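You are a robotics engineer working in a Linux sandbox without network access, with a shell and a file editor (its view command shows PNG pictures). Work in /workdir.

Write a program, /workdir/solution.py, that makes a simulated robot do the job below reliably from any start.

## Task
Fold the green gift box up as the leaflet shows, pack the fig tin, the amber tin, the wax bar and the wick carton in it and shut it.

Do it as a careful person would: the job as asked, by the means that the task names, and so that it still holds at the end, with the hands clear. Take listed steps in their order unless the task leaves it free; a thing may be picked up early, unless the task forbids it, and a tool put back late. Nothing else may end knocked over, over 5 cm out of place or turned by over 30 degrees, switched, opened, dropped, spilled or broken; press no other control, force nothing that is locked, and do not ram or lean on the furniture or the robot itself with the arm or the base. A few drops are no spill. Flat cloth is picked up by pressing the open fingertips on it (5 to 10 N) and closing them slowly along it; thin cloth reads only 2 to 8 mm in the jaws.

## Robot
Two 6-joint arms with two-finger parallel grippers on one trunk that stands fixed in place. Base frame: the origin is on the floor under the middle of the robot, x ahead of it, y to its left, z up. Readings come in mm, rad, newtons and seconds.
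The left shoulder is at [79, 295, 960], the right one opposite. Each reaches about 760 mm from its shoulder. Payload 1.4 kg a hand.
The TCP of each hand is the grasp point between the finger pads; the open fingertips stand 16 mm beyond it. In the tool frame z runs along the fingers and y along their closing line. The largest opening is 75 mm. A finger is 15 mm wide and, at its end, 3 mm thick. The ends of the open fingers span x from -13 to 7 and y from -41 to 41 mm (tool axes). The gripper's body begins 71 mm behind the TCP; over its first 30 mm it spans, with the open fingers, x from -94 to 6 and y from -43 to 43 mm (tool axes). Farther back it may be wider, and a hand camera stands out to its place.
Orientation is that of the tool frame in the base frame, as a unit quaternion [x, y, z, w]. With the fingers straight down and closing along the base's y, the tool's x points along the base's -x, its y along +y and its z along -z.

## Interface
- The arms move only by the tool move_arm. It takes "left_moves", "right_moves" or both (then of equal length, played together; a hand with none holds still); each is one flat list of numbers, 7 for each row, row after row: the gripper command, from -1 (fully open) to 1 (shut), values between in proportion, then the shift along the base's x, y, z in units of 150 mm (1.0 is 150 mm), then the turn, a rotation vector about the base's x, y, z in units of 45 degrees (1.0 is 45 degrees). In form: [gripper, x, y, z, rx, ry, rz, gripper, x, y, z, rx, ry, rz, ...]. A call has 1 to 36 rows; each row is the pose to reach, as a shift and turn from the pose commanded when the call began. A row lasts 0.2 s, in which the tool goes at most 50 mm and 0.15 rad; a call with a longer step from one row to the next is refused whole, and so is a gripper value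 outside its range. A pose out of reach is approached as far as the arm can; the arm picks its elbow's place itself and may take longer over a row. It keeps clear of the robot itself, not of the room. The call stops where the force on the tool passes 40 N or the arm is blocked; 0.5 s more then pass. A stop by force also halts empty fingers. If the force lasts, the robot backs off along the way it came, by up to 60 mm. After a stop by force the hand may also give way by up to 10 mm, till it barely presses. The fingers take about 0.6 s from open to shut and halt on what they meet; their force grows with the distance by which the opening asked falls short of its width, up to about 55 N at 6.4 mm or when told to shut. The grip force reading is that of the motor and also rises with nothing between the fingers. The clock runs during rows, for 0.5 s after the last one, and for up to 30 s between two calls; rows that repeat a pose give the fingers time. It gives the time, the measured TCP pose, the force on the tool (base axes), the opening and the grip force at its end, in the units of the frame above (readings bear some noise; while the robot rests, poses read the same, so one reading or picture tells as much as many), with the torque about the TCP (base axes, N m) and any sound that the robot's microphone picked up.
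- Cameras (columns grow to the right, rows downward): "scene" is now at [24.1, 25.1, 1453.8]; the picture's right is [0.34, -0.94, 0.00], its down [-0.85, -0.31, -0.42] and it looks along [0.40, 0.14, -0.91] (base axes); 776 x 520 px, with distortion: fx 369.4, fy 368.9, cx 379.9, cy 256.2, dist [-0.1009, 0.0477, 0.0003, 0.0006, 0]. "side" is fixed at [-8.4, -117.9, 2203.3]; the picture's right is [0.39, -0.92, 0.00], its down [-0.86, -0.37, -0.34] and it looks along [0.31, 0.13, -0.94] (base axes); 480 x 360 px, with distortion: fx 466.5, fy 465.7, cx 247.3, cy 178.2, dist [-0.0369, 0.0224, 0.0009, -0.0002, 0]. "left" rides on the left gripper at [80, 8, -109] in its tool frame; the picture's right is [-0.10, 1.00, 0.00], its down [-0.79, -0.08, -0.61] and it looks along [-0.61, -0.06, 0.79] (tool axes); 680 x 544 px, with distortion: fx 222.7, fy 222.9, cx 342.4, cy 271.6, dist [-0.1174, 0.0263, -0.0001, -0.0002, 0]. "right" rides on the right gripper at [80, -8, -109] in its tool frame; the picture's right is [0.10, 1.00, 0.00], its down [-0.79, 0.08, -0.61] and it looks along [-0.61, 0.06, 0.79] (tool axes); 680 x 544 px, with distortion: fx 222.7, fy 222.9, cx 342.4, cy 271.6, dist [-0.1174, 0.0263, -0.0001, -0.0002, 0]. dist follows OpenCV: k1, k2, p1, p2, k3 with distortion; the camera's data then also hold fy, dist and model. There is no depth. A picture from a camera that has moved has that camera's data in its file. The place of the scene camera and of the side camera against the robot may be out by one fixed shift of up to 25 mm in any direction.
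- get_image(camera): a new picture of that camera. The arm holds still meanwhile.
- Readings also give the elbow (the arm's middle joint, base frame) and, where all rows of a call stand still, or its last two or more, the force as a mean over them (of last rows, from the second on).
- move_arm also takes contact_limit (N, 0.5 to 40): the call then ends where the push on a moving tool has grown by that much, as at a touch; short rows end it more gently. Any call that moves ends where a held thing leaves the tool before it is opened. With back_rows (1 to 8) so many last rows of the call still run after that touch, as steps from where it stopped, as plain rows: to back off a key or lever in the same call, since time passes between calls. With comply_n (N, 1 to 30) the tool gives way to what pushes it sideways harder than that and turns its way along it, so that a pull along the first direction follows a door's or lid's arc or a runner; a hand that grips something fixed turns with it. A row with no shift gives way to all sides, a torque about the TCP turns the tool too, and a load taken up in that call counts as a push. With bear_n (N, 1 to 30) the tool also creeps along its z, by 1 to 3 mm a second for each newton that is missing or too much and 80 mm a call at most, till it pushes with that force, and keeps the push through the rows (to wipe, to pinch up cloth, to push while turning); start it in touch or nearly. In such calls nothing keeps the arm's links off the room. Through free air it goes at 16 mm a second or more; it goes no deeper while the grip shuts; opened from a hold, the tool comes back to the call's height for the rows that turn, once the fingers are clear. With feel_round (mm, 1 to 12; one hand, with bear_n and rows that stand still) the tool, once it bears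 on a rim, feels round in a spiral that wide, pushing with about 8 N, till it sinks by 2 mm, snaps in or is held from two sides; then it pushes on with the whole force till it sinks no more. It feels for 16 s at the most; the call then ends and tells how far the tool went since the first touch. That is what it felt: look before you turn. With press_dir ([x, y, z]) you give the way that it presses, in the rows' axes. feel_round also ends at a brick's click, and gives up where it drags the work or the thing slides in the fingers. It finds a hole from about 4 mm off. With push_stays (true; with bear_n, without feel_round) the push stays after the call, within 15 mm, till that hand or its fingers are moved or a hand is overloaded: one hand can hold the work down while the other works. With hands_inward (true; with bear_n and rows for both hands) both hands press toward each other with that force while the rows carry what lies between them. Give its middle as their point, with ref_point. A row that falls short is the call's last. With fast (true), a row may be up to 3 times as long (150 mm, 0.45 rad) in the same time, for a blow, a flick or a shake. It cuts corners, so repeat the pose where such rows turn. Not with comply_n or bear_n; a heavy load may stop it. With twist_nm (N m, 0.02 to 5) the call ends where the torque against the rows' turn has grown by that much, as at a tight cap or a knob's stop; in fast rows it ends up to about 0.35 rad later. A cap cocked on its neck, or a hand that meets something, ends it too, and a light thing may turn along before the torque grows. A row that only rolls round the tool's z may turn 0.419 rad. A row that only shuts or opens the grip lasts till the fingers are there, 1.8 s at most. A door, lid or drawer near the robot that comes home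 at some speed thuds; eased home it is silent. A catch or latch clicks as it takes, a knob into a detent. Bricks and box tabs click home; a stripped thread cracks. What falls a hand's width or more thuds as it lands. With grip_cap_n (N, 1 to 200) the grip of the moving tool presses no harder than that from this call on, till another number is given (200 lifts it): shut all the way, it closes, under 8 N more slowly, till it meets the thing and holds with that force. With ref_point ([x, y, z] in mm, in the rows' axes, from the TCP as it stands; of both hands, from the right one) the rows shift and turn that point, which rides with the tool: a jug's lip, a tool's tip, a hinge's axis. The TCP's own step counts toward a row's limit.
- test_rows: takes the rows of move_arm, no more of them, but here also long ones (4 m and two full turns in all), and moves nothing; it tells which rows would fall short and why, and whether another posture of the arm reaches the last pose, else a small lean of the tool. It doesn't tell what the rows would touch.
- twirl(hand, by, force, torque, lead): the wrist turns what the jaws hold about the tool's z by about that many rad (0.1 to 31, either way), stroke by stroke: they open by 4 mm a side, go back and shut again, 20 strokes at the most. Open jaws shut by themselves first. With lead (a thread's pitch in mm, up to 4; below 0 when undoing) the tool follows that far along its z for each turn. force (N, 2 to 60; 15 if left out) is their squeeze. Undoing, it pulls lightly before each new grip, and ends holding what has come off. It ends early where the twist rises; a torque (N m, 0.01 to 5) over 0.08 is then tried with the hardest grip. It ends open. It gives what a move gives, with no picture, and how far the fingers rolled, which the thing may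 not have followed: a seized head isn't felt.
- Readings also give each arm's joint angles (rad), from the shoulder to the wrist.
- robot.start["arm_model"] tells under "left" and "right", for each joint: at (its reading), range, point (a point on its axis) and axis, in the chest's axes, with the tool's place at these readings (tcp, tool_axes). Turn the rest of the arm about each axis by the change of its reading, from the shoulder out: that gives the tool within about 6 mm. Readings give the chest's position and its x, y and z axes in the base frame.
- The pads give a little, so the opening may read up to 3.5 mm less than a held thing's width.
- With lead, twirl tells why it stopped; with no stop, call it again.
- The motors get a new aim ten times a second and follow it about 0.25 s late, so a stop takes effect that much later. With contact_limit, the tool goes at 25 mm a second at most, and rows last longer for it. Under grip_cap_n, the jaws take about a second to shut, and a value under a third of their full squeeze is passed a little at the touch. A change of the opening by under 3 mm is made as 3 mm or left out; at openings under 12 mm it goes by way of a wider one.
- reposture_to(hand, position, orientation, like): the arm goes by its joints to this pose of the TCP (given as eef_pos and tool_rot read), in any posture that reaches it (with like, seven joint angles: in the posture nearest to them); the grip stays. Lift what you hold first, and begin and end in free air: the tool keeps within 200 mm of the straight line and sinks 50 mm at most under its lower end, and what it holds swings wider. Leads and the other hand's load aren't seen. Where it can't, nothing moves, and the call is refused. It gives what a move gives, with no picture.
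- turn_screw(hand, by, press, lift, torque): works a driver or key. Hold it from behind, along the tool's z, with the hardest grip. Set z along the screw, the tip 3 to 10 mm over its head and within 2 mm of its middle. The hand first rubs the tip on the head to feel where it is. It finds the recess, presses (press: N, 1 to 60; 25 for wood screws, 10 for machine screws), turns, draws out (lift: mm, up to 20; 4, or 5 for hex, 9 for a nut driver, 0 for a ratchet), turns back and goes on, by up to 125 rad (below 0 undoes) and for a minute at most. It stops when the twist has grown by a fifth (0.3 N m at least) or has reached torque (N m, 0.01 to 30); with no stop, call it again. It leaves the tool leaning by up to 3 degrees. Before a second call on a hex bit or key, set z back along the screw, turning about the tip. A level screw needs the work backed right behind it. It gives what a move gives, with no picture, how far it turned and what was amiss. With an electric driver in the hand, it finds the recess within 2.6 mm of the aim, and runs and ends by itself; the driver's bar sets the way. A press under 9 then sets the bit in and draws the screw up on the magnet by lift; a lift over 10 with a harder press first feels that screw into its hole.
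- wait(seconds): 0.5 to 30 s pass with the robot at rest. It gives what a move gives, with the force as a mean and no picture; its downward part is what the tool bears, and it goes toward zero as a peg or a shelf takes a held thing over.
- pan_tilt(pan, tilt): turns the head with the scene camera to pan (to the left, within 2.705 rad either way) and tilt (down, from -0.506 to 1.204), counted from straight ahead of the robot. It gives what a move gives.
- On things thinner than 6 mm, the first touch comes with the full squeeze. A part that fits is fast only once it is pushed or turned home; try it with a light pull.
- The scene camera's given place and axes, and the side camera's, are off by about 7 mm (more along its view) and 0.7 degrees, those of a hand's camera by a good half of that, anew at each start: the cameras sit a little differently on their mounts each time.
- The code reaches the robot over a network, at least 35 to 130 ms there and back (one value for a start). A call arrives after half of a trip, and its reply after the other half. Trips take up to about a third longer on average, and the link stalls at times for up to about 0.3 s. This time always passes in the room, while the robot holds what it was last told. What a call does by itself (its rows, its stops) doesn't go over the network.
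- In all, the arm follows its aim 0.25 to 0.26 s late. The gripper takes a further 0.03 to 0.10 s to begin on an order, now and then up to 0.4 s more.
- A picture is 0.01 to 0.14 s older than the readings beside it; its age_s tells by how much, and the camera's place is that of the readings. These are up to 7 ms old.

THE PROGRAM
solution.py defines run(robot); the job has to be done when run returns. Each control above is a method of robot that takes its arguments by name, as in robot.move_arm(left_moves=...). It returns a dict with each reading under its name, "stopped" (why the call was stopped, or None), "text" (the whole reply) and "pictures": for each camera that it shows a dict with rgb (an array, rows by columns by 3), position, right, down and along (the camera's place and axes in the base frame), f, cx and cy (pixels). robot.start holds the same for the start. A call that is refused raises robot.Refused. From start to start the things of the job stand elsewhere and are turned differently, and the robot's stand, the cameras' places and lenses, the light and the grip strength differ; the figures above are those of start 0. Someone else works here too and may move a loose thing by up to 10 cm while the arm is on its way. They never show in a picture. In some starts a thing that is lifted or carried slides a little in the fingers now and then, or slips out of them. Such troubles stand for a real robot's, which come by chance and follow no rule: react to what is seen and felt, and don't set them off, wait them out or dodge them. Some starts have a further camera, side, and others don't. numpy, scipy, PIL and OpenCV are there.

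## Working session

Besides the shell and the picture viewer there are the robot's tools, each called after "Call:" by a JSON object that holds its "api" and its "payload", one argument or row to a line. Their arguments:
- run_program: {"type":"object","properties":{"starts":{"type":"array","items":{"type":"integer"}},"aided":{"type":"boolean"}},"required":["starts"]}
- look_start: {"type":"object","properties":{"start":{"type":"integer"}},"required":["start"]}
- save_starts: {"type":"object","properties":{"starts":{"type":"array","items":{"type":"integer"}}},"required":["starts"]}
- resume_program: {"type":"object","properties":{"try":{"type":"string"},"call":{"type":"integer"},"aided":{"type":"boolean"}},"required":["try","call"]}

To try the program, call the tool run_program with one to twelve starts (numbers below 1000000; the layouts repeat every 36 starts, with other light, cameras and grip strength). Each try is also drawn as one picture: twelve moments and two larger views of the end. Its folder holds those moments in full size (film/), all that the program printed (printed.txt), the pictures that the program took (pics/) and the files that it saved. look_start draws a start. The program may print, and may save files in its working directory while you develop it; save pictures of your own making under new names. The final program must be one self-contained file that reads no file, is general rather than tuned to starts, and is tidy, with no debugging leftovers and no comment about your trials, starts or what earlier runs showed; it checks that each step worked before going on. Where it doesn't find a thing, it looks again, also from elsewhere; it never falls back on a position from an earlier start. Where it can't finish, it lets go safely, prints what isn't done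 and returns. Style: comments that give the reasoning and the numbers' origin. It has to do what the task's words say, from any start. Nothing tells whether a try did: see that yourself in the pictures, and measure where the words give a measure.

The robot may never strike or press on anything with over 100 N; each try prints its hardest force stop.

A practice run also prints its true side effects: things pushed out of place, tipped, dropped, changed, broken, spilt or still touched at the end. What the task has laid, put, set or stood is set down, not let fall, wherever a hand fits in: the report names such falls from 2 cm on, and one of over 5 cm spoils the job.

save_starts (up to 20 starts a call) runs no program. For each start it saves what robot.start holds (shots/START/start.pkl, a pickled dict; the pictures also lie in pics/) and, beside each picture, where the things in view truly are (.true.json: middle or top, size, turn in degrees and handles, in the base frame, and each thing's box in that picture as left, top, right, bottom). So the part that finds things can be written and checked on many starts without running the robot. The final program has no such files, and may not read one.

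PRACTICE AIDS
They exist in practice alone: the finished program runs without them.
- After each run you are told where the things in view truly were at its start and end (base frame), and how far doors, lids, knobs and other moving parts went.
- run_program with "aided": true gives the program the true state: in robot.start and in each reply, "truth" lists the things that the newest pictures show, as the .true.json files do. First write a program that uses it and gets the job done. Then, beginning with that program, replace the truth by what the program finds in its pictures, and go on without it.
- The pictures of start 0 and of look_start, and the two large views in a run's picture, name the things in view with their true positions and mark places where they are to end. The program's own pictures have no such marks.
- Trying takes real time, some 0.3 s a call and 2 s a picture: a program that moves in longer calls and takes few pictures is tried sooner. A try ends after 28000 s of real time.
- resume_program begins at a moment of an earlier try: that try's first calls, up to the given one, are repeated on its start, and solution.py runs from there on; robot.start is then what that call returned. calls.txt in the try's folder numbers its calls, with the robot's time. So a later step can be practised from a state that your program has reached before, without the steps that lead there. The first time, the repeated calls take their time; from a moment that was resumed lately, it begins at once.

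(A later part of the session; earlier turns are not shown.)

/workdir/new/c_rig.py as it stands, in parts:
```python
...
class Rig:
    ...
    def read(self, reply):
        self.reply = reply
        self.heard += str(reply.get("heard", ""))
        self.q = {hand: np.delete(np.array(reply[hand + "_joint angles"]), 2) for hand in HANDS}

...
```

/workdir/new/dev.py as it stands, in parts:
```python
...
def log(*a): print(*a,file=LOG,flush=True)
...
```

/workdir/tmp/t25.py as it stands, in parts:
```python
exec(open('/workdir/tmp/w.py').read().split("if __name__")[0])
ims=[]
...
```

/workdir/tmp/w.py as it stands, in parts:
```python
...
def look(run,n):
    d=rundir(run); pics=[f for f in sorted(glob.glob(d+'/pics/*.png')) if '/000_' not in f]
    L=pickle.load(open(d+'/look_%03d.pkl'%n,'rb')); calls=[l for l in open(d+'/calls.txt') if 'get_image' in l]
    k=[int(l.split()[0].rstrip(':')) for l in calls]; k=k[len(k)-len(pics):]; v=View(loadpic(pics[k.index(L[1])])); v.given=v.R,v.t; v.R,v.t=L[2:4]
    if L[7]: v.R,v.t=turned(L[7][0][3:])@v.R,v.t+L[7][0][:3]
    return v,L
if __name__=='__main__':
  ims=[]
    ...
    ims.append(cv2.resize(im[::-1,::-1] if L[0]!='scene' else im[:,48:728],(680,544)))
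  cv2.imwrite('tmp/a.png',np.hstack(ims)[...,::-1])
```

```bash
cd /workdir; awk '/TRY pack the wick/,/TRY shut the lid 1/' runs/114_start15*/log.txt | sed 's/ w0.0 g[34].//; s/^ \. //' | cut -c1-150; ls runs/114_start15*/film; ls runs/114_start15*/pics | tail -12
```

```text
TRY pack the wick carton 0 call 355
356  l [-302 51 55] is [-303 49 54] F [0 0 2] w50.6 g0  
   sight 357 wick carton 0.96 [364 362 166] off [-5 7] z 749.0 tilt 0
358  l [-302 52 12] is [-302 50 10] F [-1 2 1] w50.6 g0  
359  l [-302 52 3] is [-302 50 3] F [-0 -2 5] w50.4 g0  
360  l [-302 52 3] is [-304 51 2] F [-0 -2 4] w29.2 g12  
361  l [3 7 70] is [4 6 68] F [-2 -2 0] w29.2 g12  
   look 362 l  189/214 [-0 -0 -1] box [321 58] -88 off [-18 2 1] -0.0  
   overhang [2 1 1] 0.94
363  l [1 6 14] is [1 6 13] F [-0 -0 1] w29.2 g12  
364  l [1 6 3] is [0 5 5] F [-1 -2 6] w29.2 g12  
365  l [1 6 4] is [0 4 5] F [0 -0 3] w35.2 g0  
366  l [1 6 70] is [1 7 67] F [-0 -1 -2] w35.2 g0  
   sight 367 wick carton 0.90 [328 46 92] off [3 -10] z 751.0 tilt 0
  => pack the wick carton True | lfe=90 ls=89 fw=89 lbe=91 wt=89 iw=90 bw=22 lw=96 rfe=90 rs=90 rbe=91 f=55 rw=95
SAVED pack at call 367
368  l [-165 43 170] is [-165 43 168] F [0 -4 -1] w35.2 g0  
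   look 369 s  420/465  box [322 59] -88 off [-18 3 1] -0.1  
TRY shut the lid 0 call 369
370  l [-63 -0 80] is [-61 -1 78] F [-4 -4 1] w35.2 g0  
   look 371 l  227/267 [1 2 1] box [322 60] -88 off [-18 4 1] -0.1  
372  l [-62 -0 22] is [-61 -0 21] F [1 -1 3] w35.2 g0  
373  l [-62 -0 22] is [-62 -0 21] F [0 -2 2] w7.2 g50  
374  r [306 -0 130] is [306 -3 126] F [-1 0 3]  
   look 375 r  368/404 [-3 0 2] box [322 59] -88 off [-18 4 1] -0.0  
376  r [223 -8 32] is [222 -10 31] F [1 -0 1]  
377  r [179 -8 110] is [180 -10 107] F [0 1 -2]  l=2
378  r [71 -10 150] is [71 -14 146] F [3 -3 0]  l=7
379  l [-62 0 22] is [-62 -2 20] F [-1 -2 1] w24.2 g0  
380  l [-105 -0 80] is [-106 -0 78] F [2 3 -2] w24.2 g0  bw=84
381  l [-100 -0 62] is [-100 1 60] F [2 -4 2]  
   look 382 l  257/277 [1 2 2] box [320 59] -88 off [-20 4 1] 1.0 bw=84(84) l=6(7) 
383  l [-68 -0 36] is [-67 -2 34] F [-2 0 0]  
384  r [82 -6 87] is [83 -9 83] F [1 -1 2] w65.6 g0  bw=90 l=13
385  r [62 -6 80] is [67 -9 75] F [4 -3 2] w65.6 g0  l=31
386  r [48 -6 69] is [51 -9 64] F [5 -3 1] w65.6 g0  l=51
387  r [41 -6 60] is [45 -10 54] F [4 -2 3] w65.6 g0  l=63
388  l [-80 -0 119] is [-80 -0 116] F [-0 3 -1]  
   look 389 l  219/233 [-0 0 -0] box [320 59] -88 off [-19 3 1] 0.9 bw=89(90) l=64(63) f=60(55) OFF
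390  l [-73 -0 88] is [-73 0 87] F [-1 0 2]  f=58
390  r [42 -6 60] is [45 -9 55] F [-1 1 1] w65.8 g0  
391  l [-68 0 80] is [-67 -1 80] F [-2 1 2]  f=74
391  r [42 -6 60] is [44 -10 54] F [1 -1 1] w65.6 g0  
392  l [-59 0 74] is [-57 -1 75] F [-3 -0 3]  f=92 l=66
392  r [42 -6 60] is [42 -9 56] F [3 -1 -0] w65.8 g0  
393  l [-49 0 71] is [-47 -1 71] F [-4 -0 2]  bw=89 f=112
393  r [42 -6 60] is [42 -9 56] F [4 -1 -0] w66.0 g0  
394  l [-50 -0 65] is [-48 -3 65] F [-1 -1 2]  f=114 l=70
394  r [40 -6 58] is [41 -9 54] F [4 -2 2] w65.6 g0  
395  l [-51 0 60] is [-49 -3 59] F [-2 -1 2]  l=74
395  r [38 -6 56] is [39 -9 52] F [5 -3 3] w65.6 g0  
396  l [-52 0 59] is [-50 -2 58] F [-2 -0 1]  bw=90 f=118
396  r [37 -6 53] is [37 -8 52] F [6 -3 4] w65.6 g0  
397  l [-53 0 59] is [-51 -3 56] F [-2 -1 0]  l=78
397  r [36 -6 51] is [36 -8 52] F [6 -2 4] w65.6 g0  
398  l [-99 0 90] is [-99 -0 87] F [0 -0 -1]  bw=87 f=91 l=87 lbe=89 rbe=90
398  r [36 -6 51] is [41 -8 46] F [-0 0 4] w65.8 g0  
399  r [35 -6 48] is [38 -9 48] F [6 -3 6] w65.6 g0  bw=90 f=95 l=84
400  r [34 -6 44] is [38 -8 51] F [7 -3 10] w65.6 g0  
401  r [34 -6 44] is [38 -9 51] F [7 -2 14] w65.6 g0  
402  r [44 -6 69] is [45 -9 65] F [-4 4 -1] w65.6 g0  bw=87 f=92 l=85
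403  r [284 29 115] is [284 25 111] F [-1 -2 -0] w65.6 g0  
404  l [-165 44 115] is [-163 44 113] F [0 -3 -0]  
   look 405 s  337/360  box [321 59] -88 off [-18 3 1] 0.7 lw=100(96) rw=95(95) bw=84(87) l=87(85) f=74(92) OFF
  => shut the lid False | lfe=90 ls=89 fw=89 lbe=89 wt=88 iw=91 bw=87 lw=96 rfe=90 rs=90 l=85 rbe=90 f=92 rw=95
TRY shut the lid 1 call 405
00_0s.png
01_50s.png
02_98s.png
03_173s.png
04_256s.png
05_386s.png
06_475s.png
07_514s.png
08_638s.png
09_730s.png
10_816s.png
11_869s.png
490_scene.json
490_scene.png
492_right.json
492_right.png
499_left.json
499_left.png
506_left.json
506_left.png
523_scene.json
523_scene.png
524_scene.json
524_scene.png
```

```bash
cd /workdir; ./R 114 200; sed -n 140,255p new/a_geo.py; grep -n "^GOODS" -A8 new/*.py
```

```text
== runs/114_start11 END OK
BLOCKED stopped in row 6 (right hand): the held thing left the tool; t; TRY put the amber tin aside 1 call 121; 
FINAL fw=89 wt=88 iw=91 bw=88 rw=94 lw=96 l=93 f=87 [-28 -45 11] [34 -44 11] [2 48 10] [1 6 10] calls 413 1601s
== runs/114_start12 END OK
FINAL bw=88 fw=89 lw=97 wt=89 l=94 iw=90 f=86 rw=96 [-22 -42 11] [31 -44 11] [2 49 10] [3 5 10] calls 380 1566s
== runs/114_start13 END OK
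BLOCKED the fig tin is not where it was; TRY pack the fig tin 1 call 313; 
FINAL fw=89 wt=90 iw=90 bw=88 rw=93 lw=96 l=94 f=85 [-26 -41 11] [35 -42 11] [8 49 10] [4 5 10] calls 401 1591s
== runs/114_start15 END Unfinished could not shut the lid
TRY pack the wax bar 1 call 343; TRY shut the lid 1 call 405; TRY shut the lid 2 call 441; 
FINAL fw=89 wt=87 iw=92 bw=87 lw=95 l=87 f=91 rw=94 [-32 -42 11] [29 -43 11] [-1 47 10] [13 3 10] calls 480 1754s
== runs/114_start17 END OK
FINAL iw=91 wt=88 fw=89 bw=88 lw=97 l=94 rw=94 f=86 [-28 -43 11] [33 -44 11] [-0 48 10] [-0 5 10] calls 395 1579s
== runs/114_start19 END OK
TRY pack the fig tin 1 call 346; 
FINAL fw=89 wt=88 iw=91 bw=89 rw=94 l=94 lw=95 f=86 [-24 -40 11] [30 -43 11] [0 48 10] [2 4 10] calls 434 1680s
== runs/114_start20 END OK
TRY pack the fig tin 1 call 306; BLOCKED stopped in row 9 (right hand): the held thing left the tool; t; TRY pack the fig tin 2 call 316; TRY pack the amber tin 1 call 341; 
FINAL rw=94 fw=89 wt=88 bw=88 l=95 iw=91 lw=95 f=84 [-27 -40 11] [32 -40 11] [1 48 10] [2 6 10] calls 417 1568s
== runs/114_start21 END Unfinished could not pack the fig tin
BLOCKED stopped in row 5 (right hand): the force on the tool passed it; TRY fold and lock the front wall 1 call 207; TRY fold and lock the front wall 2 call 249; BLOCKED the fig tin is not where it wa
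FINAL wt=88 fw=89 iw=91 bw=15 rw=94 lw=96 l=6 f=54 [309 -97 8] [339 -10 8] [-284 -24 8] [-263 155 8] calls 454 1752s
== runs/114_start22 END OK
TRY fold the back wall 1 call 236; 
FINAL bw=88 rw=94 lw=95 fw=89 wt=88 iw=91 l=94 f=86 [-23 -41 11] [30 -41 11] [0 52 10] [1 7 10] calls 401 1647s
== runs/114_start23 END OK
BLOCKED the wick carton is not where it was; BLOCKED the wax bar is not where it was; TRY pack the wax bar 1 call 332; 
FINAL fw=89 wt=88 iw=91 bw=88 rw=95 lw=97 l=93 f=87 [-27 -42 11] [30 -42 11] [1 48 10] [1 4 10] calls 395 1513s
    return min(np.maximum(x - 176, z - 878).min(),
               np.maximum(np.hypot(x - SHOULDER[0], np.abs(y) + SHOULDER[1]) - 76, z - 1060).min(),
               np.maximum(x - 144, np.abs(y) - 136)[HULL[:, 0] < 50].min())


def bones(hand, q):
    """Points along the forearm, the wrist and the gripper."""
    p, R, points, _ = chain(hand, q)
    joints = points[2], points[3], points[4], p + R @ (-44, 0, -80)
    return np.concatenate([np.linspace(a, b, n) for a, b, n in zip(joints, joints[1:], (10, 4, 4))])


def leeway(q):
    """How far (rad) the nearest joint is from its end; below zero a pose is out of reach."""
    # The last bit of the elbow's bend brings the hand little nearer, and counts half.
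    return -9.0 if q is None else min((q - JOINT_LOW).min(), q[2] - STRETCHED, ((JOINT_HIGH - q) * (1, 1, 0.5, 1, 1, 1)).min())


# ---------------------------------------------------------------- the blank

# The box's frame: origin on the table under the middle of the floor, u toward the lid, v to the
# left, z up. The outlines are measured on the flat blank.
CARD = 1.5
HALF_U, HALF_V, WALL = 65.5, 86.2, 48.6


def panel(parent, pivot, axis, outline, flip=1):
    outline = np.array(outline, float)[::flip] * [1, flip]
    return parent, np.array([pivot[0], flip * pivot[1], 0.0]), np.array([flip * axis[0], axis[1], 0.0]), outline


def strip(u0, u1, half0, half1):
    return [(u0, -half0), (u1, -half1), (u1, half1), (u0, half0)]


# name: the panel that it hangs on, a point of the crease, the axis that folds it inward, outline
PANELS = {
    "floor": panel(None, (0, 0), (0, 0), strip(-HALF_U, HALF_U, HALF_V, HALF_V)),
    "front wall": panel("floor", (-HALF_U, 0), (0, 1), strip(-114.1, -HALF_U, HALF_V, HALF_V)),
    "wall top": panel("front wall", (-114.1, 0), (0, 1), strip(-120, -114.1, 84, 84)),
    "inner wall": panel("wall top", (-120, 0), (0, 1), [
        (-165.8, -81.2), (-120, -84), (-120, 84), (-165.8, 81.2), (-165.8, 65), (-168, 63), (-168, 31),
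        (-165.8, 29), (-165.8, -29), (-168, -31), (-168, -63), (-165.8, -65)]),
    "back wall": panel("floor", (HALF_U, 0), (0, -1), strip(HALF_U, 114, 84.5, 84.5)),
    "lid": panel("back wall", (114, 0), (0, -1), strip(114, 237.2, 82.1, 82.1)),
    "flap": panel("lid", (237.2, 0), (0, -1), strip(237.2, 277.3, 77, 65.5)),
}
for _hand, _flip in SIDE.items():
    PANELS[_hand + " side"] = panel("floor", (0, HALF_V), (1, 0), [
        (-62.7, HALF_V), (62.7, HALF_V), (62.7, 135.1), (-62.7, 135.1)], _flip)
    PANELS[_hand + " front ear"] = panel(_hand + " side", (-62.7, 0), (0, 1), [
        (-121, 90), (-62.7, 90), (-62.7, 133.5), (-103.5, 133.5), (-121, 124.2)], _flip)
    PANELS[_hand + " back ear"] = panel(_hand + " side", (62.7, 0), (0, -1), [
        (62.7, 90), (117, 90), (117, 124.2), (99.5, 133.4), (62.7, 133.4)], _flip)
    PANELS[_hand + " wing"] = panel("lid", (0, 82.1), (1, 0), [
        (120.5, 82.1), (231.4, 82.1), (215.3, 122.7), (167, 122.7), (150, 115.5), (137, 106.3), (125.5, 93)], _flip)
FOLDS = list(PANELS)[1:]


def frames(folds):
    """For each panel, the turn and shift that take its flat outline to its place in the box's frame."""
    out = {"floor": (np.eye(3), CARD / 2 * Z)}
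    for name in FOLDS:
        parent, pivot, axis, _ = PANELS[name]
        (R0, t0), R = out[parent], turned(np.radians(folds.get(name, 0)) * axis)
        out[name] = R0 @ R, R0 @ (pivot - R @ pivot) + t0
    return out


def hangs_on(name, fold):
    return name is not None and (name == fold or hangs_on(PANELS[name][0], fold))


def within(outline, points):
    a, b = outline, np.roll(outline, -1, 0)
    x, y = points[:, :1], points[:, 1:2]
    with np.errstate(all="ignore"):
        crossed = ((a[:, 1] > y) != (b[:, 1] > y)) & (x < (b - a)[:, 0] * (y - a[:, 1]) / (b - a)[:, 1] + a[:, 0])
    return crossed.sum(1) % 2 == 1


def sample_rims(step=4.0):
    """Points along all outlines: their panel, place, direction, and whether the card is cut there."""
    rows = []
    for name, (*_, outline) in PANELS.items():
        for a, b in zip(outline, np.roll(outline, -1, 0)):
            length = np.linalg.norm(b - a)
            n = int((length - 3) / step)
            rows += [(name, (*a + (b - a) * (1.5 + (i + 0.5) * (length - 3) / n) / length, 0), (*(b - a) / length, 0))
                     for i in range(n)]
    names, points, along = (np.array(column) for column in zip(*rows))
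    beyond = points + 0.2 * np.cross(along, Z)
    creased = np.zeros(len(names), bool)
    for name, (parent, *_, outline) in PANELS.items():
        joined = [n for n in PANELS if n == parent or PANELS[n][0] == name]
        creased |= np.isin(names, joined) & within(outline, beyond)
    return names, points, along, ~creased


RIM_PANEL, RIM_POINT, RIM_ALONG, RIM_CUT = sample_rims()


def sight_lines(placed, eye, points, own=None):
    """Whether the rays from the eye through the points meet card: before the point, and anywhere."""
    rays = points - eye
    before, anywhere = np.zeros((2, len(points)), bool)
    for name, (R, t) in placed.items():
        e, d = (eye - t) @ R, rays @ R
        with np.errstate(all="ignore"):
            s = -e[2] / d[:, 2]
        met = within(PANELS[name][3], e + d * s[:, None]) & (s > 0) & (own != name)
        anywhere |= met
        before |= met & ((1 - s) * np.linalg.norm(rays, axis=1) > 2)
    return before, anywhere


new/b_wfind.py:24:GOODS = {
new/b_wfind.py-25-    "fig tin": (drum(49, 19), -23, 26, 0.3),
new/b_wfind.py-26-    "amber tin": (drum(49, 19), 54, 12, 0.8),
new/b_wfind.py-27-    "wax bar": (brick(70, 36, 18), 76, 24, 0.17),
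new/b_wfind.py-28-    "wick carton": (brick(88, 30, 18), 26, 15, 0.7),
new/b_wfind.py-29-}
new/b_wfind.py-30-
new/b_wfind.py-31-
new/b_wfind.py-32-def plan_view(view, image):
```

View /workdir/runs/114_start15/film.png

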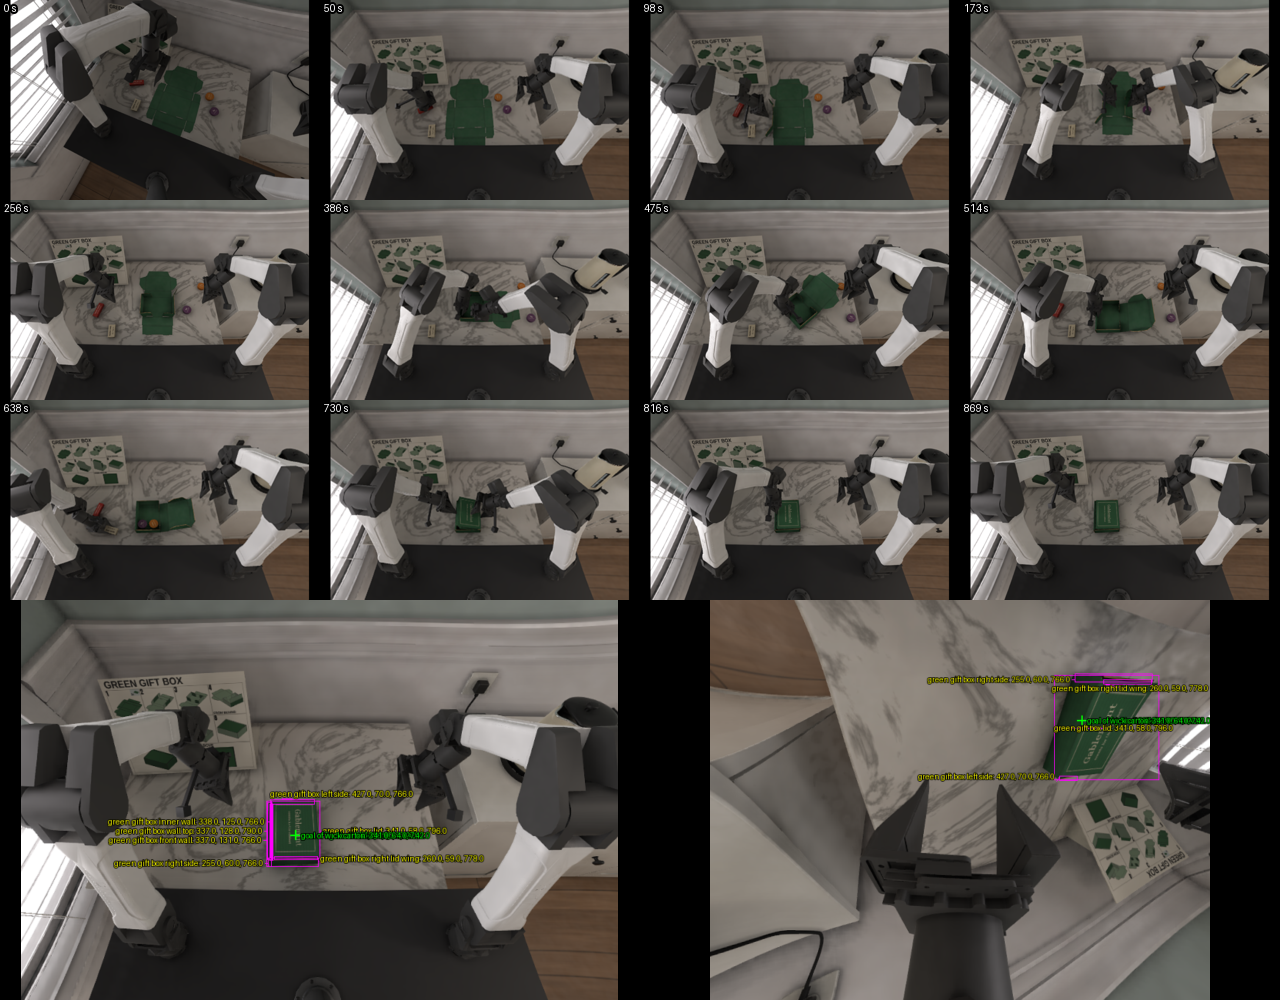

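```bash
cd /workdir; awk '/TRY pack the fig tin 0/,/TRY pack the wick/' runs/114_start15*/log.txt | sed 's/ w0.0 g[34].//; s/^ \. //' | cut -c1-130; grep -h -A6 "overhang" runs/114_*/log.txt | grep -E "overhang" | awk '{printf "%s %s %s %s | ", $2,$3,$4,$5}'; sed -n 1,159p new/b_wfind.py
```

```text
TRY pack the fig tin 0 call 305
306  r [366 -21 55] is [366 -24 52] F [0 0 2] w72.0 g0  
   sight 307 fig tin 0.95 [318 -303 5] off [2 -7] z 749.0 tilt 0
308  r [365 -20 12] is [365 -25 8] F [0 -0 3] w72.0 g0  
309  r [365 -20 3] is [365 -25 1] F [0 -1 6] w72.0 g0  
310  r [365 -20 3] is [367 -24 1] F [0 -1 6] w48.4 g14  
311  r [-26 -40 122] is [-24 -45 117] F [4 -3 -1] w48.4 g13  
   look 312 r  135/178 [2 2 -1] box [323 63] -88 off [-17 7 1] 1.4  
   overhang None 0.00
313  r [-26 -40 14] is [-24 -44 11] F [0 1 1] w48.4 g14  
314  r [-26 -40 3] is [-26 -42 6] F [2 -1 6] w48.4 g14  
315  r [-26 -40 4] is [-27 -42 7] F [0 -0 2] w54.4 g0  
316  r [-26 -40 70] is [-24 -44 64] F [0 0 -2] w54.4 g0  
   sight 317 fig tin 0.00 
  => pack the fig tin True | lfe=90 ls=90 fw=89 lbe=91 wt=89 iw=90 bw=22 lw=96 rfe=90 rs=90 rbe=91 f=55 rw=95
TRY pack the amber tin 0 call 317
318  r [353 203 55] is [354 201 54] F [0 -0 2] w69.4 g0  
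   sight 319 amber tin 0.97 [541 -281 14] off [4 -7] z 749.0 tilt 0
320  r [353 203 12] is [353 200 9] F [1 0 2] w69.4 g0  
321  r [353 203 3] is [354 201 2] F [0 0 3] w69.4 g0  
322  r [353 203 3] is [354 200 1] F [-0 -1 2] w48.4 g13  
323  r [31 -40 70] is [33 -44 65] F [-2 3 -1] w48.4 g13  
   look 324 r  157/201 [-2 1 -1] box [323 61] -88 off [-16 5 1] 0.4  
   overhang None 0.00
325  r [31 -40 14] is [33 -43 10] F [-1 -1 1] w48.4 g13  
326  r [31 -40 3] is [32 -42 4] F [1 -1 4] w48.4 g12  
327  r [31 -40 4] is [32 -43 5] F [-1 1 3] w54.2 g0  rs=90
328  r [31 -40 70] is [33 -42 66] F [-0 1 -2] w54.4 g0  
   sight 329 amber tin 0.54 [283 32 175] off [1 3] z 752.0 tilt 0
  => pack the amber tin True | lfe=90 ls=90 fw=89 lbe=91 wt=89 iw=90 bw=22 lw=96 rfe=90 rs=90 rbe=91 f=55 rw=95
TRY pack the wax bar 0 call 329
330  r [286 23 166] is [286 20 162] F [-1 -2 -2] w54.4 g0  
331  l [-194 -83 55] is [-193 -84 53] F [0 0 1] w58.2 g0  
   sight 332 wax bar 0.96 [233 256 4] off [-8 -1] z 749.0 tilt 0
333  l [-199 -82 12] is [-199 -83 10] F [-0 -0 2] w58.2 g0  
334  l [-199 -82 3] is [-199 -84 5] F [1 -1 4] w58.0 g0  
335  l [-199 -82 3] is [-201 -84 5] F [1 -0 4] w35.8 g9  
336  l [-203 -75 25] is [-202 -76 23] F [-0 1 -1] w35.8 g8  
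337  l [-203 -75 14] is [-202 -78 11] F [2 -0 2] w35.8 g9  
338  l [-203 -75 3] is [-201 -79 5] F [1 -2 5] w35.8 g9  
339  l [-203 -75 4] is [-201 -81 5] F [-0 0 -0] w51.6 g0  
340  l [-203 -75 70] is [-203 -74 69] F [0 -0 -2] w51.8 g0  
341  l [-162 42 166] is [-162 42 164] F [0 -3 -1] w51.8 g0  
   look 342 s  410/452  box [323 59] -88 off [-16 3 1] -0.2 f=49(55) OFF
   sight 343 wax bar 0.93 [240 256 76] off [-5 -5] z 749.0 tilt 0
  => pack the wax bar False | lfe=90 ls=90 fw=89 lbe=91 wt=89 iw=90 bw=22 lw=96 rfe=90 rs=90 rbe=91 f=55 rw=95
TRY pack the wax bar 1 call 343
344  l [-199 -76 55] is [-199 -77 54] F [2 0 1] w57.8 g0  
   sight 345 wax bar 0.96 [242 262 76] off [-3 1] z 749.0 tilt 0
346  l [-205 -75 12] is [-205 -76 10] F [1 -1 3] w57.8 g0  
347  l [-205 -75 3] is [-205 -76 2] F [0 -0 4] w57.6 g0  
348  l [-205 -75 3] is [-205 -74 1] F [0 -1 3] w35.6 g15  
349  l [3 48 70] is [3 47 68] F [-3 -3 -1] w35.6 g15  
   look 350 l  180/201 [-2 1 1] box [322 58] -88 off [-17 2 1] -0.1 f=49(55) OFF
   overhang [4 2 181] 0.85
351  l [-1 49 14] is [-3 48 12] F [1 -1 0] w35.6 g15  
352  l [-1 49 3] is [-2 49 7] F [-1 -1 6] w35.6 g15  
353  l [-1 49 4] is [-3 48 7] F [1 -0 2] w41.6 g0  
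354  l [-1 49 70] is [-2 49 67] F [-1 1 -2] w41.6 g0  
   sight 355 wax bar 0.91 [372 48 92] off [3 -11] z 751.0 tilt 0
  => pack the wax bar True | lfe=90 ls=89 fw=89 lbe=91 wt=89 iw=90 bw=22 lw=96 rfe=90 rs=90 rbe=91 f=55 rw=95
TRY pack the wick carton 0 call 355
[5 1 101] 0.61 | [4 1 27] 0.89 | [2 1 1] 0.93 | [3 1 1] 0.97 | [6 2 -18] 0.93 | [3 1 3] 0.93 | [4 1 180] 0.93 | [-2 1 1] 0.93 | [2 1 95] 0.65 | [5 1 21] 0.90 | [-3 1 0] 0.91 | [0 1 180] 0.94 | None 0.00   | None 0.00   | [4 2 181] 0.85 | [2 1 1] 0.94 | None 0.00   | [1 1 5] 0.77 | [0 1 1] 0.95 | [-1 1 1] 0.97 | None 0.00   | [5 2 104] 0.59 | [3 1 181] 0.94 | [1 1 180] 0.97 | [6 1 127] 0.53 | [2 1 105] 0.53 | [-1 1 0] 0.93 | [-0 1 1] 0.93 | None 0.00   | [8 1 93] 0.41 | [5 1 1] 0.96 | [4 1 0] 0.96 | None 0.00   | [5 1 93] 0.55 | [1 1 0] 0.95 | [3 1 0] 0.98 | # ---------------------------------------------------------------- finding things

# The table is searched in a plan view of these cells (base frame).
CELL = 4
PLAN = np.stack(np.meshgrid(np.arange(0, 1000.0, CELL), np.arange(-640, 800.0, CELL), TABLE, indexing="ij"), -1)[:, :, 0]
TABLE_SIZE = np.array([584, 944])

# The leaflet is an A3 sheet that leans back. Its frame: origin at the right end of its foot, y along
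# the foot. The lower six of its green drawings, measured on it: middle, width and height.
SHEET_SIZE, SHEET = (420, 297), np.array([Y, ry(30) @ Z])
DRAWINGS = [(np.array([s, t]) + np.array([(-1, -1), (1, -1), (1, 1), (-1, 1)]) * (w / 2, h / 2)) @ SHEET for s, t, w, h in (
    (108, 43, 85, 66), (306, 45, 85, 56), (58, 136, 66, 42), (160, 136, 52, 50), (258, 125, 46, 46), (352, 131, 56, 42))]


def brick(length, width, height):
    return np.array(list(product((-0.5, 0.5), repeat=3))) * (length, width, height)


def drum(width, height):
    return np.array([width / 2 * heading(a) + z * Z for a in range(0, 360, 15) for z in (-height / 2, height / 2)])


# name: corners round its middle, hue (degrees from red toward yellow), how far that may be out, chroma
GOODS = {
    "fig tin": (drum(49, 19), -23, 26, 0.3),
    "amber tin": (drum(49, 19), 54, 12, 0.8),
    "wax bar": (brick(70, 36, 18), 76, 24, 0.17),
    "wick carton": (brick(88, 30, 18), 26, 15, 0.7),
}


def plan_view(view, image):
    """A one-channel image of a view, laid on the table; nan where the table is out of sight."""
    px = view.project(PLAN).astype(np.float32)
    # The top of the arms' plate reaches to x = 170 at z = 855.
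    over_plate = view.t[0] + (PLAN[..., 0] - view.t[0]) * (view.t[2] - 855) / (view.t[2] - TABLE) < 182
    hidden = ~view.shows(PLAN) | over_plate & (view.t[0] < 170)
    return np.where(hidden, np.nan, cv2.remap(image, px[..., 0], px[..., 1], cv2.INTER_LINEAR))


def greenness(view):
    """In plan: 1 on green, -1 on what is light and not green, 0 where a dark hand may hide something."""
    r, g, _ = np.moveaxis(view.rgb, -1, 0)
    green = (g - r) / (g + r + 10) > 0.09
    return np.nan_to_num(plan_view(view, np.where(green, 1, -1.0 * (g > 0.45 * view.light)).astype(np.float32)))


def cast(view, polygons, pose, corner, size):
    """The cells, counted from a corner, that polygons at a pose (x, y, yaw) cover as seen from the view."""
    cells = np.zeros(size, np.float32)
    for polygon in polygons:
        p = polygon @ rz(pose[2]).T + (*pose[:2], TABLE)
        p = view.t + (p - view.t) * ((TABLE - view.t[2]) / (p[:, 2:] - view.t[2]))
        cv2.fillPoly(cells, [np.round(16 * (p[:, 1::-1] - corner[::-1]) / CELL).astype(np.int32)], 1, shift=4)
    return cells


def locate(view, green, polygons, guess, yaws, half=110):
    """The pose (x, y, yaw) at which polygons best cover the green and have none round them, and the
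    share of their area that is then seen to be green. The guess only sets the perspective."""
    padded, best = cv2.copyMakeBorder(green, *[half] * 4, cv2.BORDER_CONSTANT), (-np.inf,)
    for yaw in yaws:
        inside = cast(view, polygons, (*guess[:2], yaw), np.array(guess[:2]) - half * CELL, (2 * half + 1,) * 2)
        score = cv2.matchTemplate(padded, 2 * inside - cv2.dilate(inside, np.ones((7, 7))), cv2.TM_CCORR)
        i, j = np.unravel_index(score.argmax(), score.shape)
        if score[i, j] > best[0]:
            seen = padded[i:i + 2 * half + 1, j:j + 2 * half + 1][inside > 0] > 0.5
            best = score[i, j], np.array([*PLAN[i, j, :2], yaw]), seen.mean()
    return best[1:]


def card(folds):
    """All panels' outlines in the box's frame."""
    return [np.c_[PANELS[name][3], 0 * PANELS[name][3][:, 0]] @ R.T + t for name, (R, t) in frames(folds).items()]


def locate_box(view, folds, guess):
    green, polygons = greenness(view), card(folds)
    pose, _ = locate(view, green, polygons, guess, range(0, 360, 6))
    return locate(view, green, polygons, pose, pose[2] + np.arange(-6, 7))


def locate_leaflet(view, box):
    green = greenness(view) * (1 - cv2.dilate(cast(view, card({}), box, PLAN[0, 0, :2], PLAN.shape[:2]), np.ones((5, 5))))
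    pose = 600, 150
    for step in (8, 4, 2):
        pose, share = locate(view, green, DRAWINGS, pose, range(-24, 25, step), 130)
    return pose, share


def locate_table(view, inside):
    """The table's near right corner: where a rectangle of its size has the most contrast along its edges."""
    level = plan_view(view, np.log(view.rgb.mean(-1) + 5))
    m, n = TABLE_SIZE // CELL
    rise = [np.nan_to_num(np.roll(level, -1, axis) - np.roll(level, 1, axis)) for axis in (0, 1)]
    across, along = (cv2.GaussianBlur(cv2.boxFilter(np.clip(r, -0.15, 0.15), -1, size, anchor=(0, 0), normalize=False), (3, 3), 0)
                     for r, size in zip(rise, ((n, 1), (1, m))))
    score = across[:-m, :-n] - across[m:, :-n] + along[:-m, :-n] - 0.5 * along[:-m, n:]
    corners = PLAN[:-m, :-n, :2]
    for point in inside:
        score[((corners > point) | (corners + TABLE_SIZE < point)).any(-1)] = -np.inf
    return corners[np.unravel_index(score.argmax(), score.shape)]


def patches(view, name):
    """Outlines (pixels) of the patches that have a thing's hue, cut at several strengths of colour."""
    _, hue, spread, chroma = GOODS[name]
    r, g, b = np.moveaxis(cv2.GaussianBlur(view.rgb, (0, 0), 0.7) / (view.rgb.mean(-1, keepdims=True) + 5), -1, 0)
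    colour = (r - g + 1j * ((r + g) / 2 - b)) * np.exp(-1j * np.radians(hue))
    for share in (0.25, 0.4, 0.55, 0.7):
        mask = ((np.abs(np.angle(colour, True)) < spread) & (np.abs(colour) > share * chroma)).astype(np.uint8)
        mask = cv2.morphologyEx(cv2.morphologyEx(mask, cv2.MORPH_CLOSE, np.ones((3, 3))), cv2.MORPH_OPEN, np.ones((4, 4)))
        for outline in cv2.findContours(mask, cv2.RETR_EXTERNAL, cv2.CHAIN_APPROX_NONE)[0]:
            if len(outline) > 30:
                yield outline[:, 0].astype(np.float32)


def hull(view, corners):
    px = view.project(corners)
    return px[cv2.convexHull(px.astype(np.float32), returnPoints=False)[:, 0]]


def fit_solid(view, outline, corners, start, sd):
    """Fits the outline of a convex solid, whose corners are a function of some numbers, to a patch.
    Returns the numbers, and how well the two cover each other (1 at best)."""
    points = outline[::1 + len(outline) // 80]

    def misses(x):
        a = hull(view, corners(start + sd * x[1:]))
        normal = (np.roll(a, -1, 0) - a)[:, ::-1] * (1, -1)
        normal /= np.linalg.norm(normal, axis=1, keepdims=True) + 1e-9
        miss = (points @ normal.T - (a * normal).sum(1)).max(1) + 0.5 + 0.3 * x[0]
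        return np.r_[miss / (1 + miss ** 2 / 2) ** 0.3, x]

    found = start + sd * least_squares(misses, np.zeros(len(start) + 1), max_nfev=25).x[1:]
    masks = [cv2.fillPoly(np.zeros(view.rgb.shape[:2], np.uint8), [np.round(16 * p).astype(np.int32)], 1, shift=4)
             for p in (outline, hull(view, corners(found)))]
    return found, np.minimum(*masks).sum() / np.maximum(*masks).sum()


def locate_good(view, name, allowed, floor=TABLE):
    """A thing that lies flat, with its middle at an allowed place: its x, y, yaw and the goodness of the fit."""
    shape, best = GOODS[name][0], (None, 0)
    height = floor + shape[:, 2].max()

    def corners(x):
        return shape @ rz(x[2]).T + (*x[:2], height)

    for outline in patches(view, name):
        rays = view.rays(outline)
        if rays[:, 2].max() < -0.15:
            ground = view.t[:2] + rays[:, :2] * ((height - view.t[2]) / rays[:, 2:])
            middle, (a, b), yaw = cv2.minAreaRect(ground.astype(np.float32))
            start = np.array([*middle, yaw + 90 * (a < b)])
            if allowed(start[:2]) and 0.5 < cv2.contourArea(outline) / cv2.contourArea(hull(view, corners(start)).astype(np.float32)) < 1.5:
                best = max(best, fit_solid(view, outline, corners, start, np.array([20, 20, 30])), key=lambda fit: fit[1])
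    return best
```

```bash
cd /workdir; cat tmp/lib.py; cat > tmp/t40.py <<'E'
exec(open('/workdir/tmp/w.py').read().split("if __name__")[0])
ims=[]
for f in sorted(glob.glob('runs/114_*/log.txt')):
    L=open(f).read().split('\n'); name=None
    for i,l in enumerate(L):
        if l.startswith('TRY pack'): name=l[13:].rsplit(' ',3)[0]
        if 'overhang' in l and 'tin' in name:
            n=int(L[i-1].split()[1]); v,_=look(f.split('/')[1],n)
            im=np.clip(v.rgb*min(2.5,170/v.light),0,255).astype(np.uint8)[190:350,262:422].copy()
            im=cv2.resize(im[::-1,::-1],(224,224)); cv2.putText(im,f[14:16]+l[11:],(2,12),0,.42,(255,255,0),1); ims.append(im)
ims+=[0*ims[0]]*(-len(ims)%6)
cv2.imwrite('tmp/a.png',np.vstack([np.hstack(ims[i:i+6]) for i in range(0,len(ims),6)])[...,::-1])
E
python tmp/t40.py
```

```text
import os,sys,json,glob,pickle; sys.path.insert(0,'/workdir/tmp'); os.chdir('/workdir/tmp')
for _f in ['a_geo','b_vis','b_wfind','c_rig']+sorted(os.path.basename(f)[:-3] for f in glob.glob('/workdir/new/[def]_*.py'))+['dev']: exec(open(f'/workdir/new/{_f}.py').read())
os.chdir('/workdir'); LOG=sys.stdout
from geo import load,truth,loadpic
def rundir(n): return sorted(glob.glob(f'/workdir/runs/{n}*'))[-1]
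def looks(n):
    d=rundir(n); pics=[f for f in sorted(glob.glob(d+'/pics/*.png')) if '/000_' not in f]
    for f,p in zip(sorted(glob.glob(d+'/look_*.pkl')),pics):
        L=pickle.load(open(f,'rb')); assert L[0] in p,(f,p)
        v=View(loadpic(p)); v.given=v.R,v.t; v.R,v.t=L[1:3]
        yield (int(f[-7:-4]),v)+L
```

View /workdir/tmp/a.png

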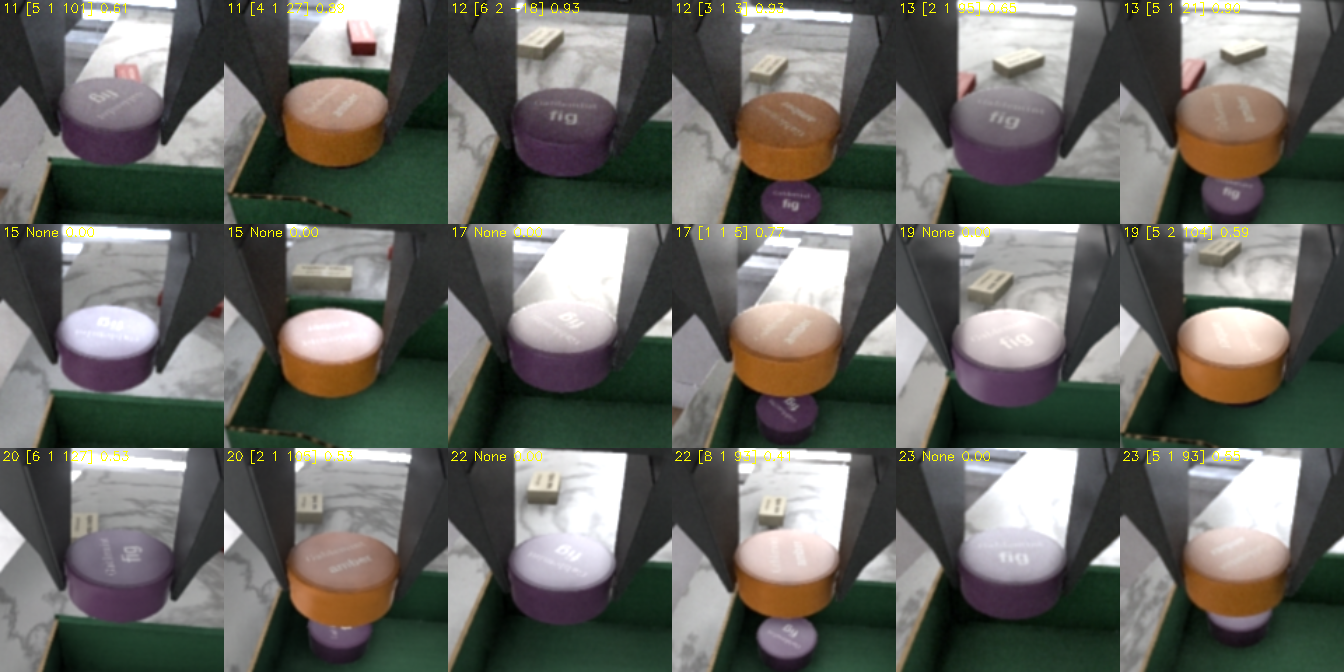

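```bash
cd /workdir; for f in runs/11[24]_*/log.txt runs/109_*/log.txt; do awk -v f=$(dirname $f | cut -c6-) '/^TRY/{t=NR} /sight/ && NR-t<=3 && t>0 {q=$0; sub(/.*(tin|bar|carton) /,"",q); if (q+0<0.85) print f,$0}' $f; done | cut -c1-120; awk '/TRY pack the fig tin 0/,/END/' runs/114_start21/log.txt | sed 's/ w0.0 g[34].//; s/^ \. //' | cut -c1-150 | grep -vE "^[0-9]+  [lr] " | cut -c1-130; grep PLAN runs/114_start21/log.txt
```

```text
112_start6    sight 49 fig tin 0.00 
114_start17    sight 71 fig tin 0.80 [307 -132 69] off [-5 -1] z 749.0 tilt 0
114_start21    sight 141 wax bar 0.76 [314 270 77] off [4 5] z 749.0 tilt 0
114_start21    sight 390 fig tin 0.56 [244 -222 44] off [-8 -4] z 749.0 tilt 0
114_start21    sight 397 fig tin 0.73 [241 -224 104] off [-9 -4] z 749.0 tilt 0
114_start21    sight 431 fig tin 0.55 [259 -281 28] off [-8 -1] z 749.0 tilt 0
114_start21    sight 437 fig tin 0.55 [259 -282 42] off [-8 -2] z 749.0 tilt 0
114_start21    sight 443 fig tin 0.56 [258 -282 43] off [-9 -2] z 749.0 tilt 0
114_start21    sight 449 fig tin 0.55 [259 -282 58] off [-8 -2] z 749.0 tilt 0
114_start23    sight 328 wax bar 0.00 
TRY pack the fig tin 0 call 388
   sight 390 fig tin 0.56 [244 -222 44] off [-8 -4] z 749.0 tilt 0
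BLOCKED the fig tin is not where it was
   look 394 s  391/429  box [320 39] -83 off [14 -2 -2] -1.4  
   sight 395 fig tin 0.91 [243 -225 83] off [-8 -5] z 749.0 tilt 0
  => pack the fig tin False | wt=88 fw=89 iw=91 lfe=90 rs=92 rfe=90 ls=90 rbe=91 bw=16 lbe=91 rw=94 lw=96 l=6 f=54
TRY pack the fig tin 1 call 395
   sight 397 fig tin 0.73 [241 -224 104] off [-9 -4] z 749.0 tilt 0
   look 407 s  394/431  box [320 39] -83 off [14 -3 -2] -1.5  
   sight 408 fig tin 0.91 [259 -283 93] off [-8 -4] z 749.0 tilt 0
  => pack the fig tin False | wt=88 fw=89 iw=91 lfe=90 rs=92 rfe=90 ls=90 rbe=91 bw=15 lbe=91 rw=94 lw=96 l=6 f=54
TRY pack the fig tin 2 call 408
   sight 410 fig tin 0.89 [302 -244 60] off [-8 -2] z 749.0 tilt 0
BLOCKED the fig tin is not where it was
   look 413 s  384/419  box [320 39] -83 off [14 -3 -2] -1.4  
   sight 414 fig tin 0.78 [302 -247 178] off [-8 -5] z 749.0 tilt 0
   sight 415 fig tin 0.00 
   sight 416 fig tin 0.98 [305 -243 1] off [-5 -1] z 749.0 tilt 0
  => pack the fig tin False | wt=88 fw=89 iw=91 lfe=90 rs=92 rfe=90 ls=90 rbe=91 bw=15 lbe=91 rw=94 lw=96 l=6 f=54
TRY pack the fig tin 3 call 416
   sight 418 fig tin 0.96 [303 -244 92] off [-7 -2] z 749.0 tilt 0
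   look 428 s  391/427  box [320 39] -83 off [14 -3 -2] -1.0  
   sight 429 fig tin 0.91 [259 -284 87] off [-8 -4] z 749.0 tilt 0
  => pack the fig tin False | wt=88 fw=89 iw=91 lfe=90 rs=92 rfe=90 ls=90 rbe=91 bw=15 lbe=91 rw=94 lw=96 l=6 f=54
TRY pack the fig tin 4 call 429
   sight 431 fig tin 0.55 [259 -281 28] off [-8 -1] z 749.0 tilt 0
BLOCKED the fig tin is not where it was
   look 434 s  390/427  box [319 39] -83 off [13 -3 -2] -1.1  
   sight 435 fig tin 0.91 [259 -284 84] off [-8 -4] z 749.0 tilt 0
  => pack the fig tin False | wt=88 fw=89 iw=91 lfe=90 rs=92 rfe=90 ls=90 rbe=91 bw=15 lbe=91 rw=94 lw=96 l=6 f=54
TRY pack the fig tin 5 call 435
   sight 437 fig tin 0.55 [259 -282 42] off [-8 -2] z 749.0 tilt 0
BLOCKED the fig tin is not where it was
   look 440 s  395/429  box [320 39] -83 off [14 -3 -2] -1.1  
   sight 441 fig tin 0.93 [258 -284 130] off [-8 -4] z 749.0 tilt 0
  => pack the fig tin False | wt=88 fw=89 iw=91 lfe=90 rs=92 rfe=90 ls=90 rbe=91 bw=15 lbe=91 rw=94 lw=96 l=6 f=54
TRY pack the fig tin 6 call 441
   sight 443 fig tin 0.56 [258 -282 43] off [-9 -2] z 749.0 tilt 0
BLOCKED the fig tin is not where it was
   look 446 s  396/428  box [320 39] -83 off [14 -3 -2] -1.2  
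   sight 447 fig tin 0.91 [258 -284 172] off [-9 -4] z 749.0 tilt 0
  => pack the fig tin False | wt=88 fw=89 iw=91 lfe=90 rs=92 rfe=90 ls=90 rbe=91 bw=15 lbe=91 rw=94 lw=96 l=6 f=54
TRY pack the fig tin 7 call 447
   sight 449 fig tin 0.55 [259 -282 58] off [-8 -2] z 749.0 tilt 0
BLOCKED the fig tin is not where it was
   look 452 s  394/428  box [320 39] -83 off [14 -3 -2] -1.1  
   sight 453 fig tin 0.92 [258 -284 135] off [-8 -4] z 749.0 tilt 0
  => pack the fig tin False | wt=88 fw=89 iw=91 lfe=90 rs=92 rfe=90 ls=90 rbe=91 bw=15 lbe=91 rw=94 lw=96 l=6 f=54
END Unfinished could not pack the fig tin
PLAN [208 -356] [520 176 -4] ('left', ('left', 0, 0), ('left', 0, 15, 0)) [405 57 -14]0.5 [390 -60   0]1.0 [390 -60   0]0.7 [390 -60   0]0.7 [400 -40   0]1.0 [390 -60   0]1.0 [380  40 -88]1.0 [380  40 -88]1.0 [ 370    0 -122]1.0 [340 -20 -48]1.0 [370   0 -88]1.0 [320  40 -82]1.0 [320  40 -82]1.0 [320  40 -82]1.0 [320  40 -82]1.0
```

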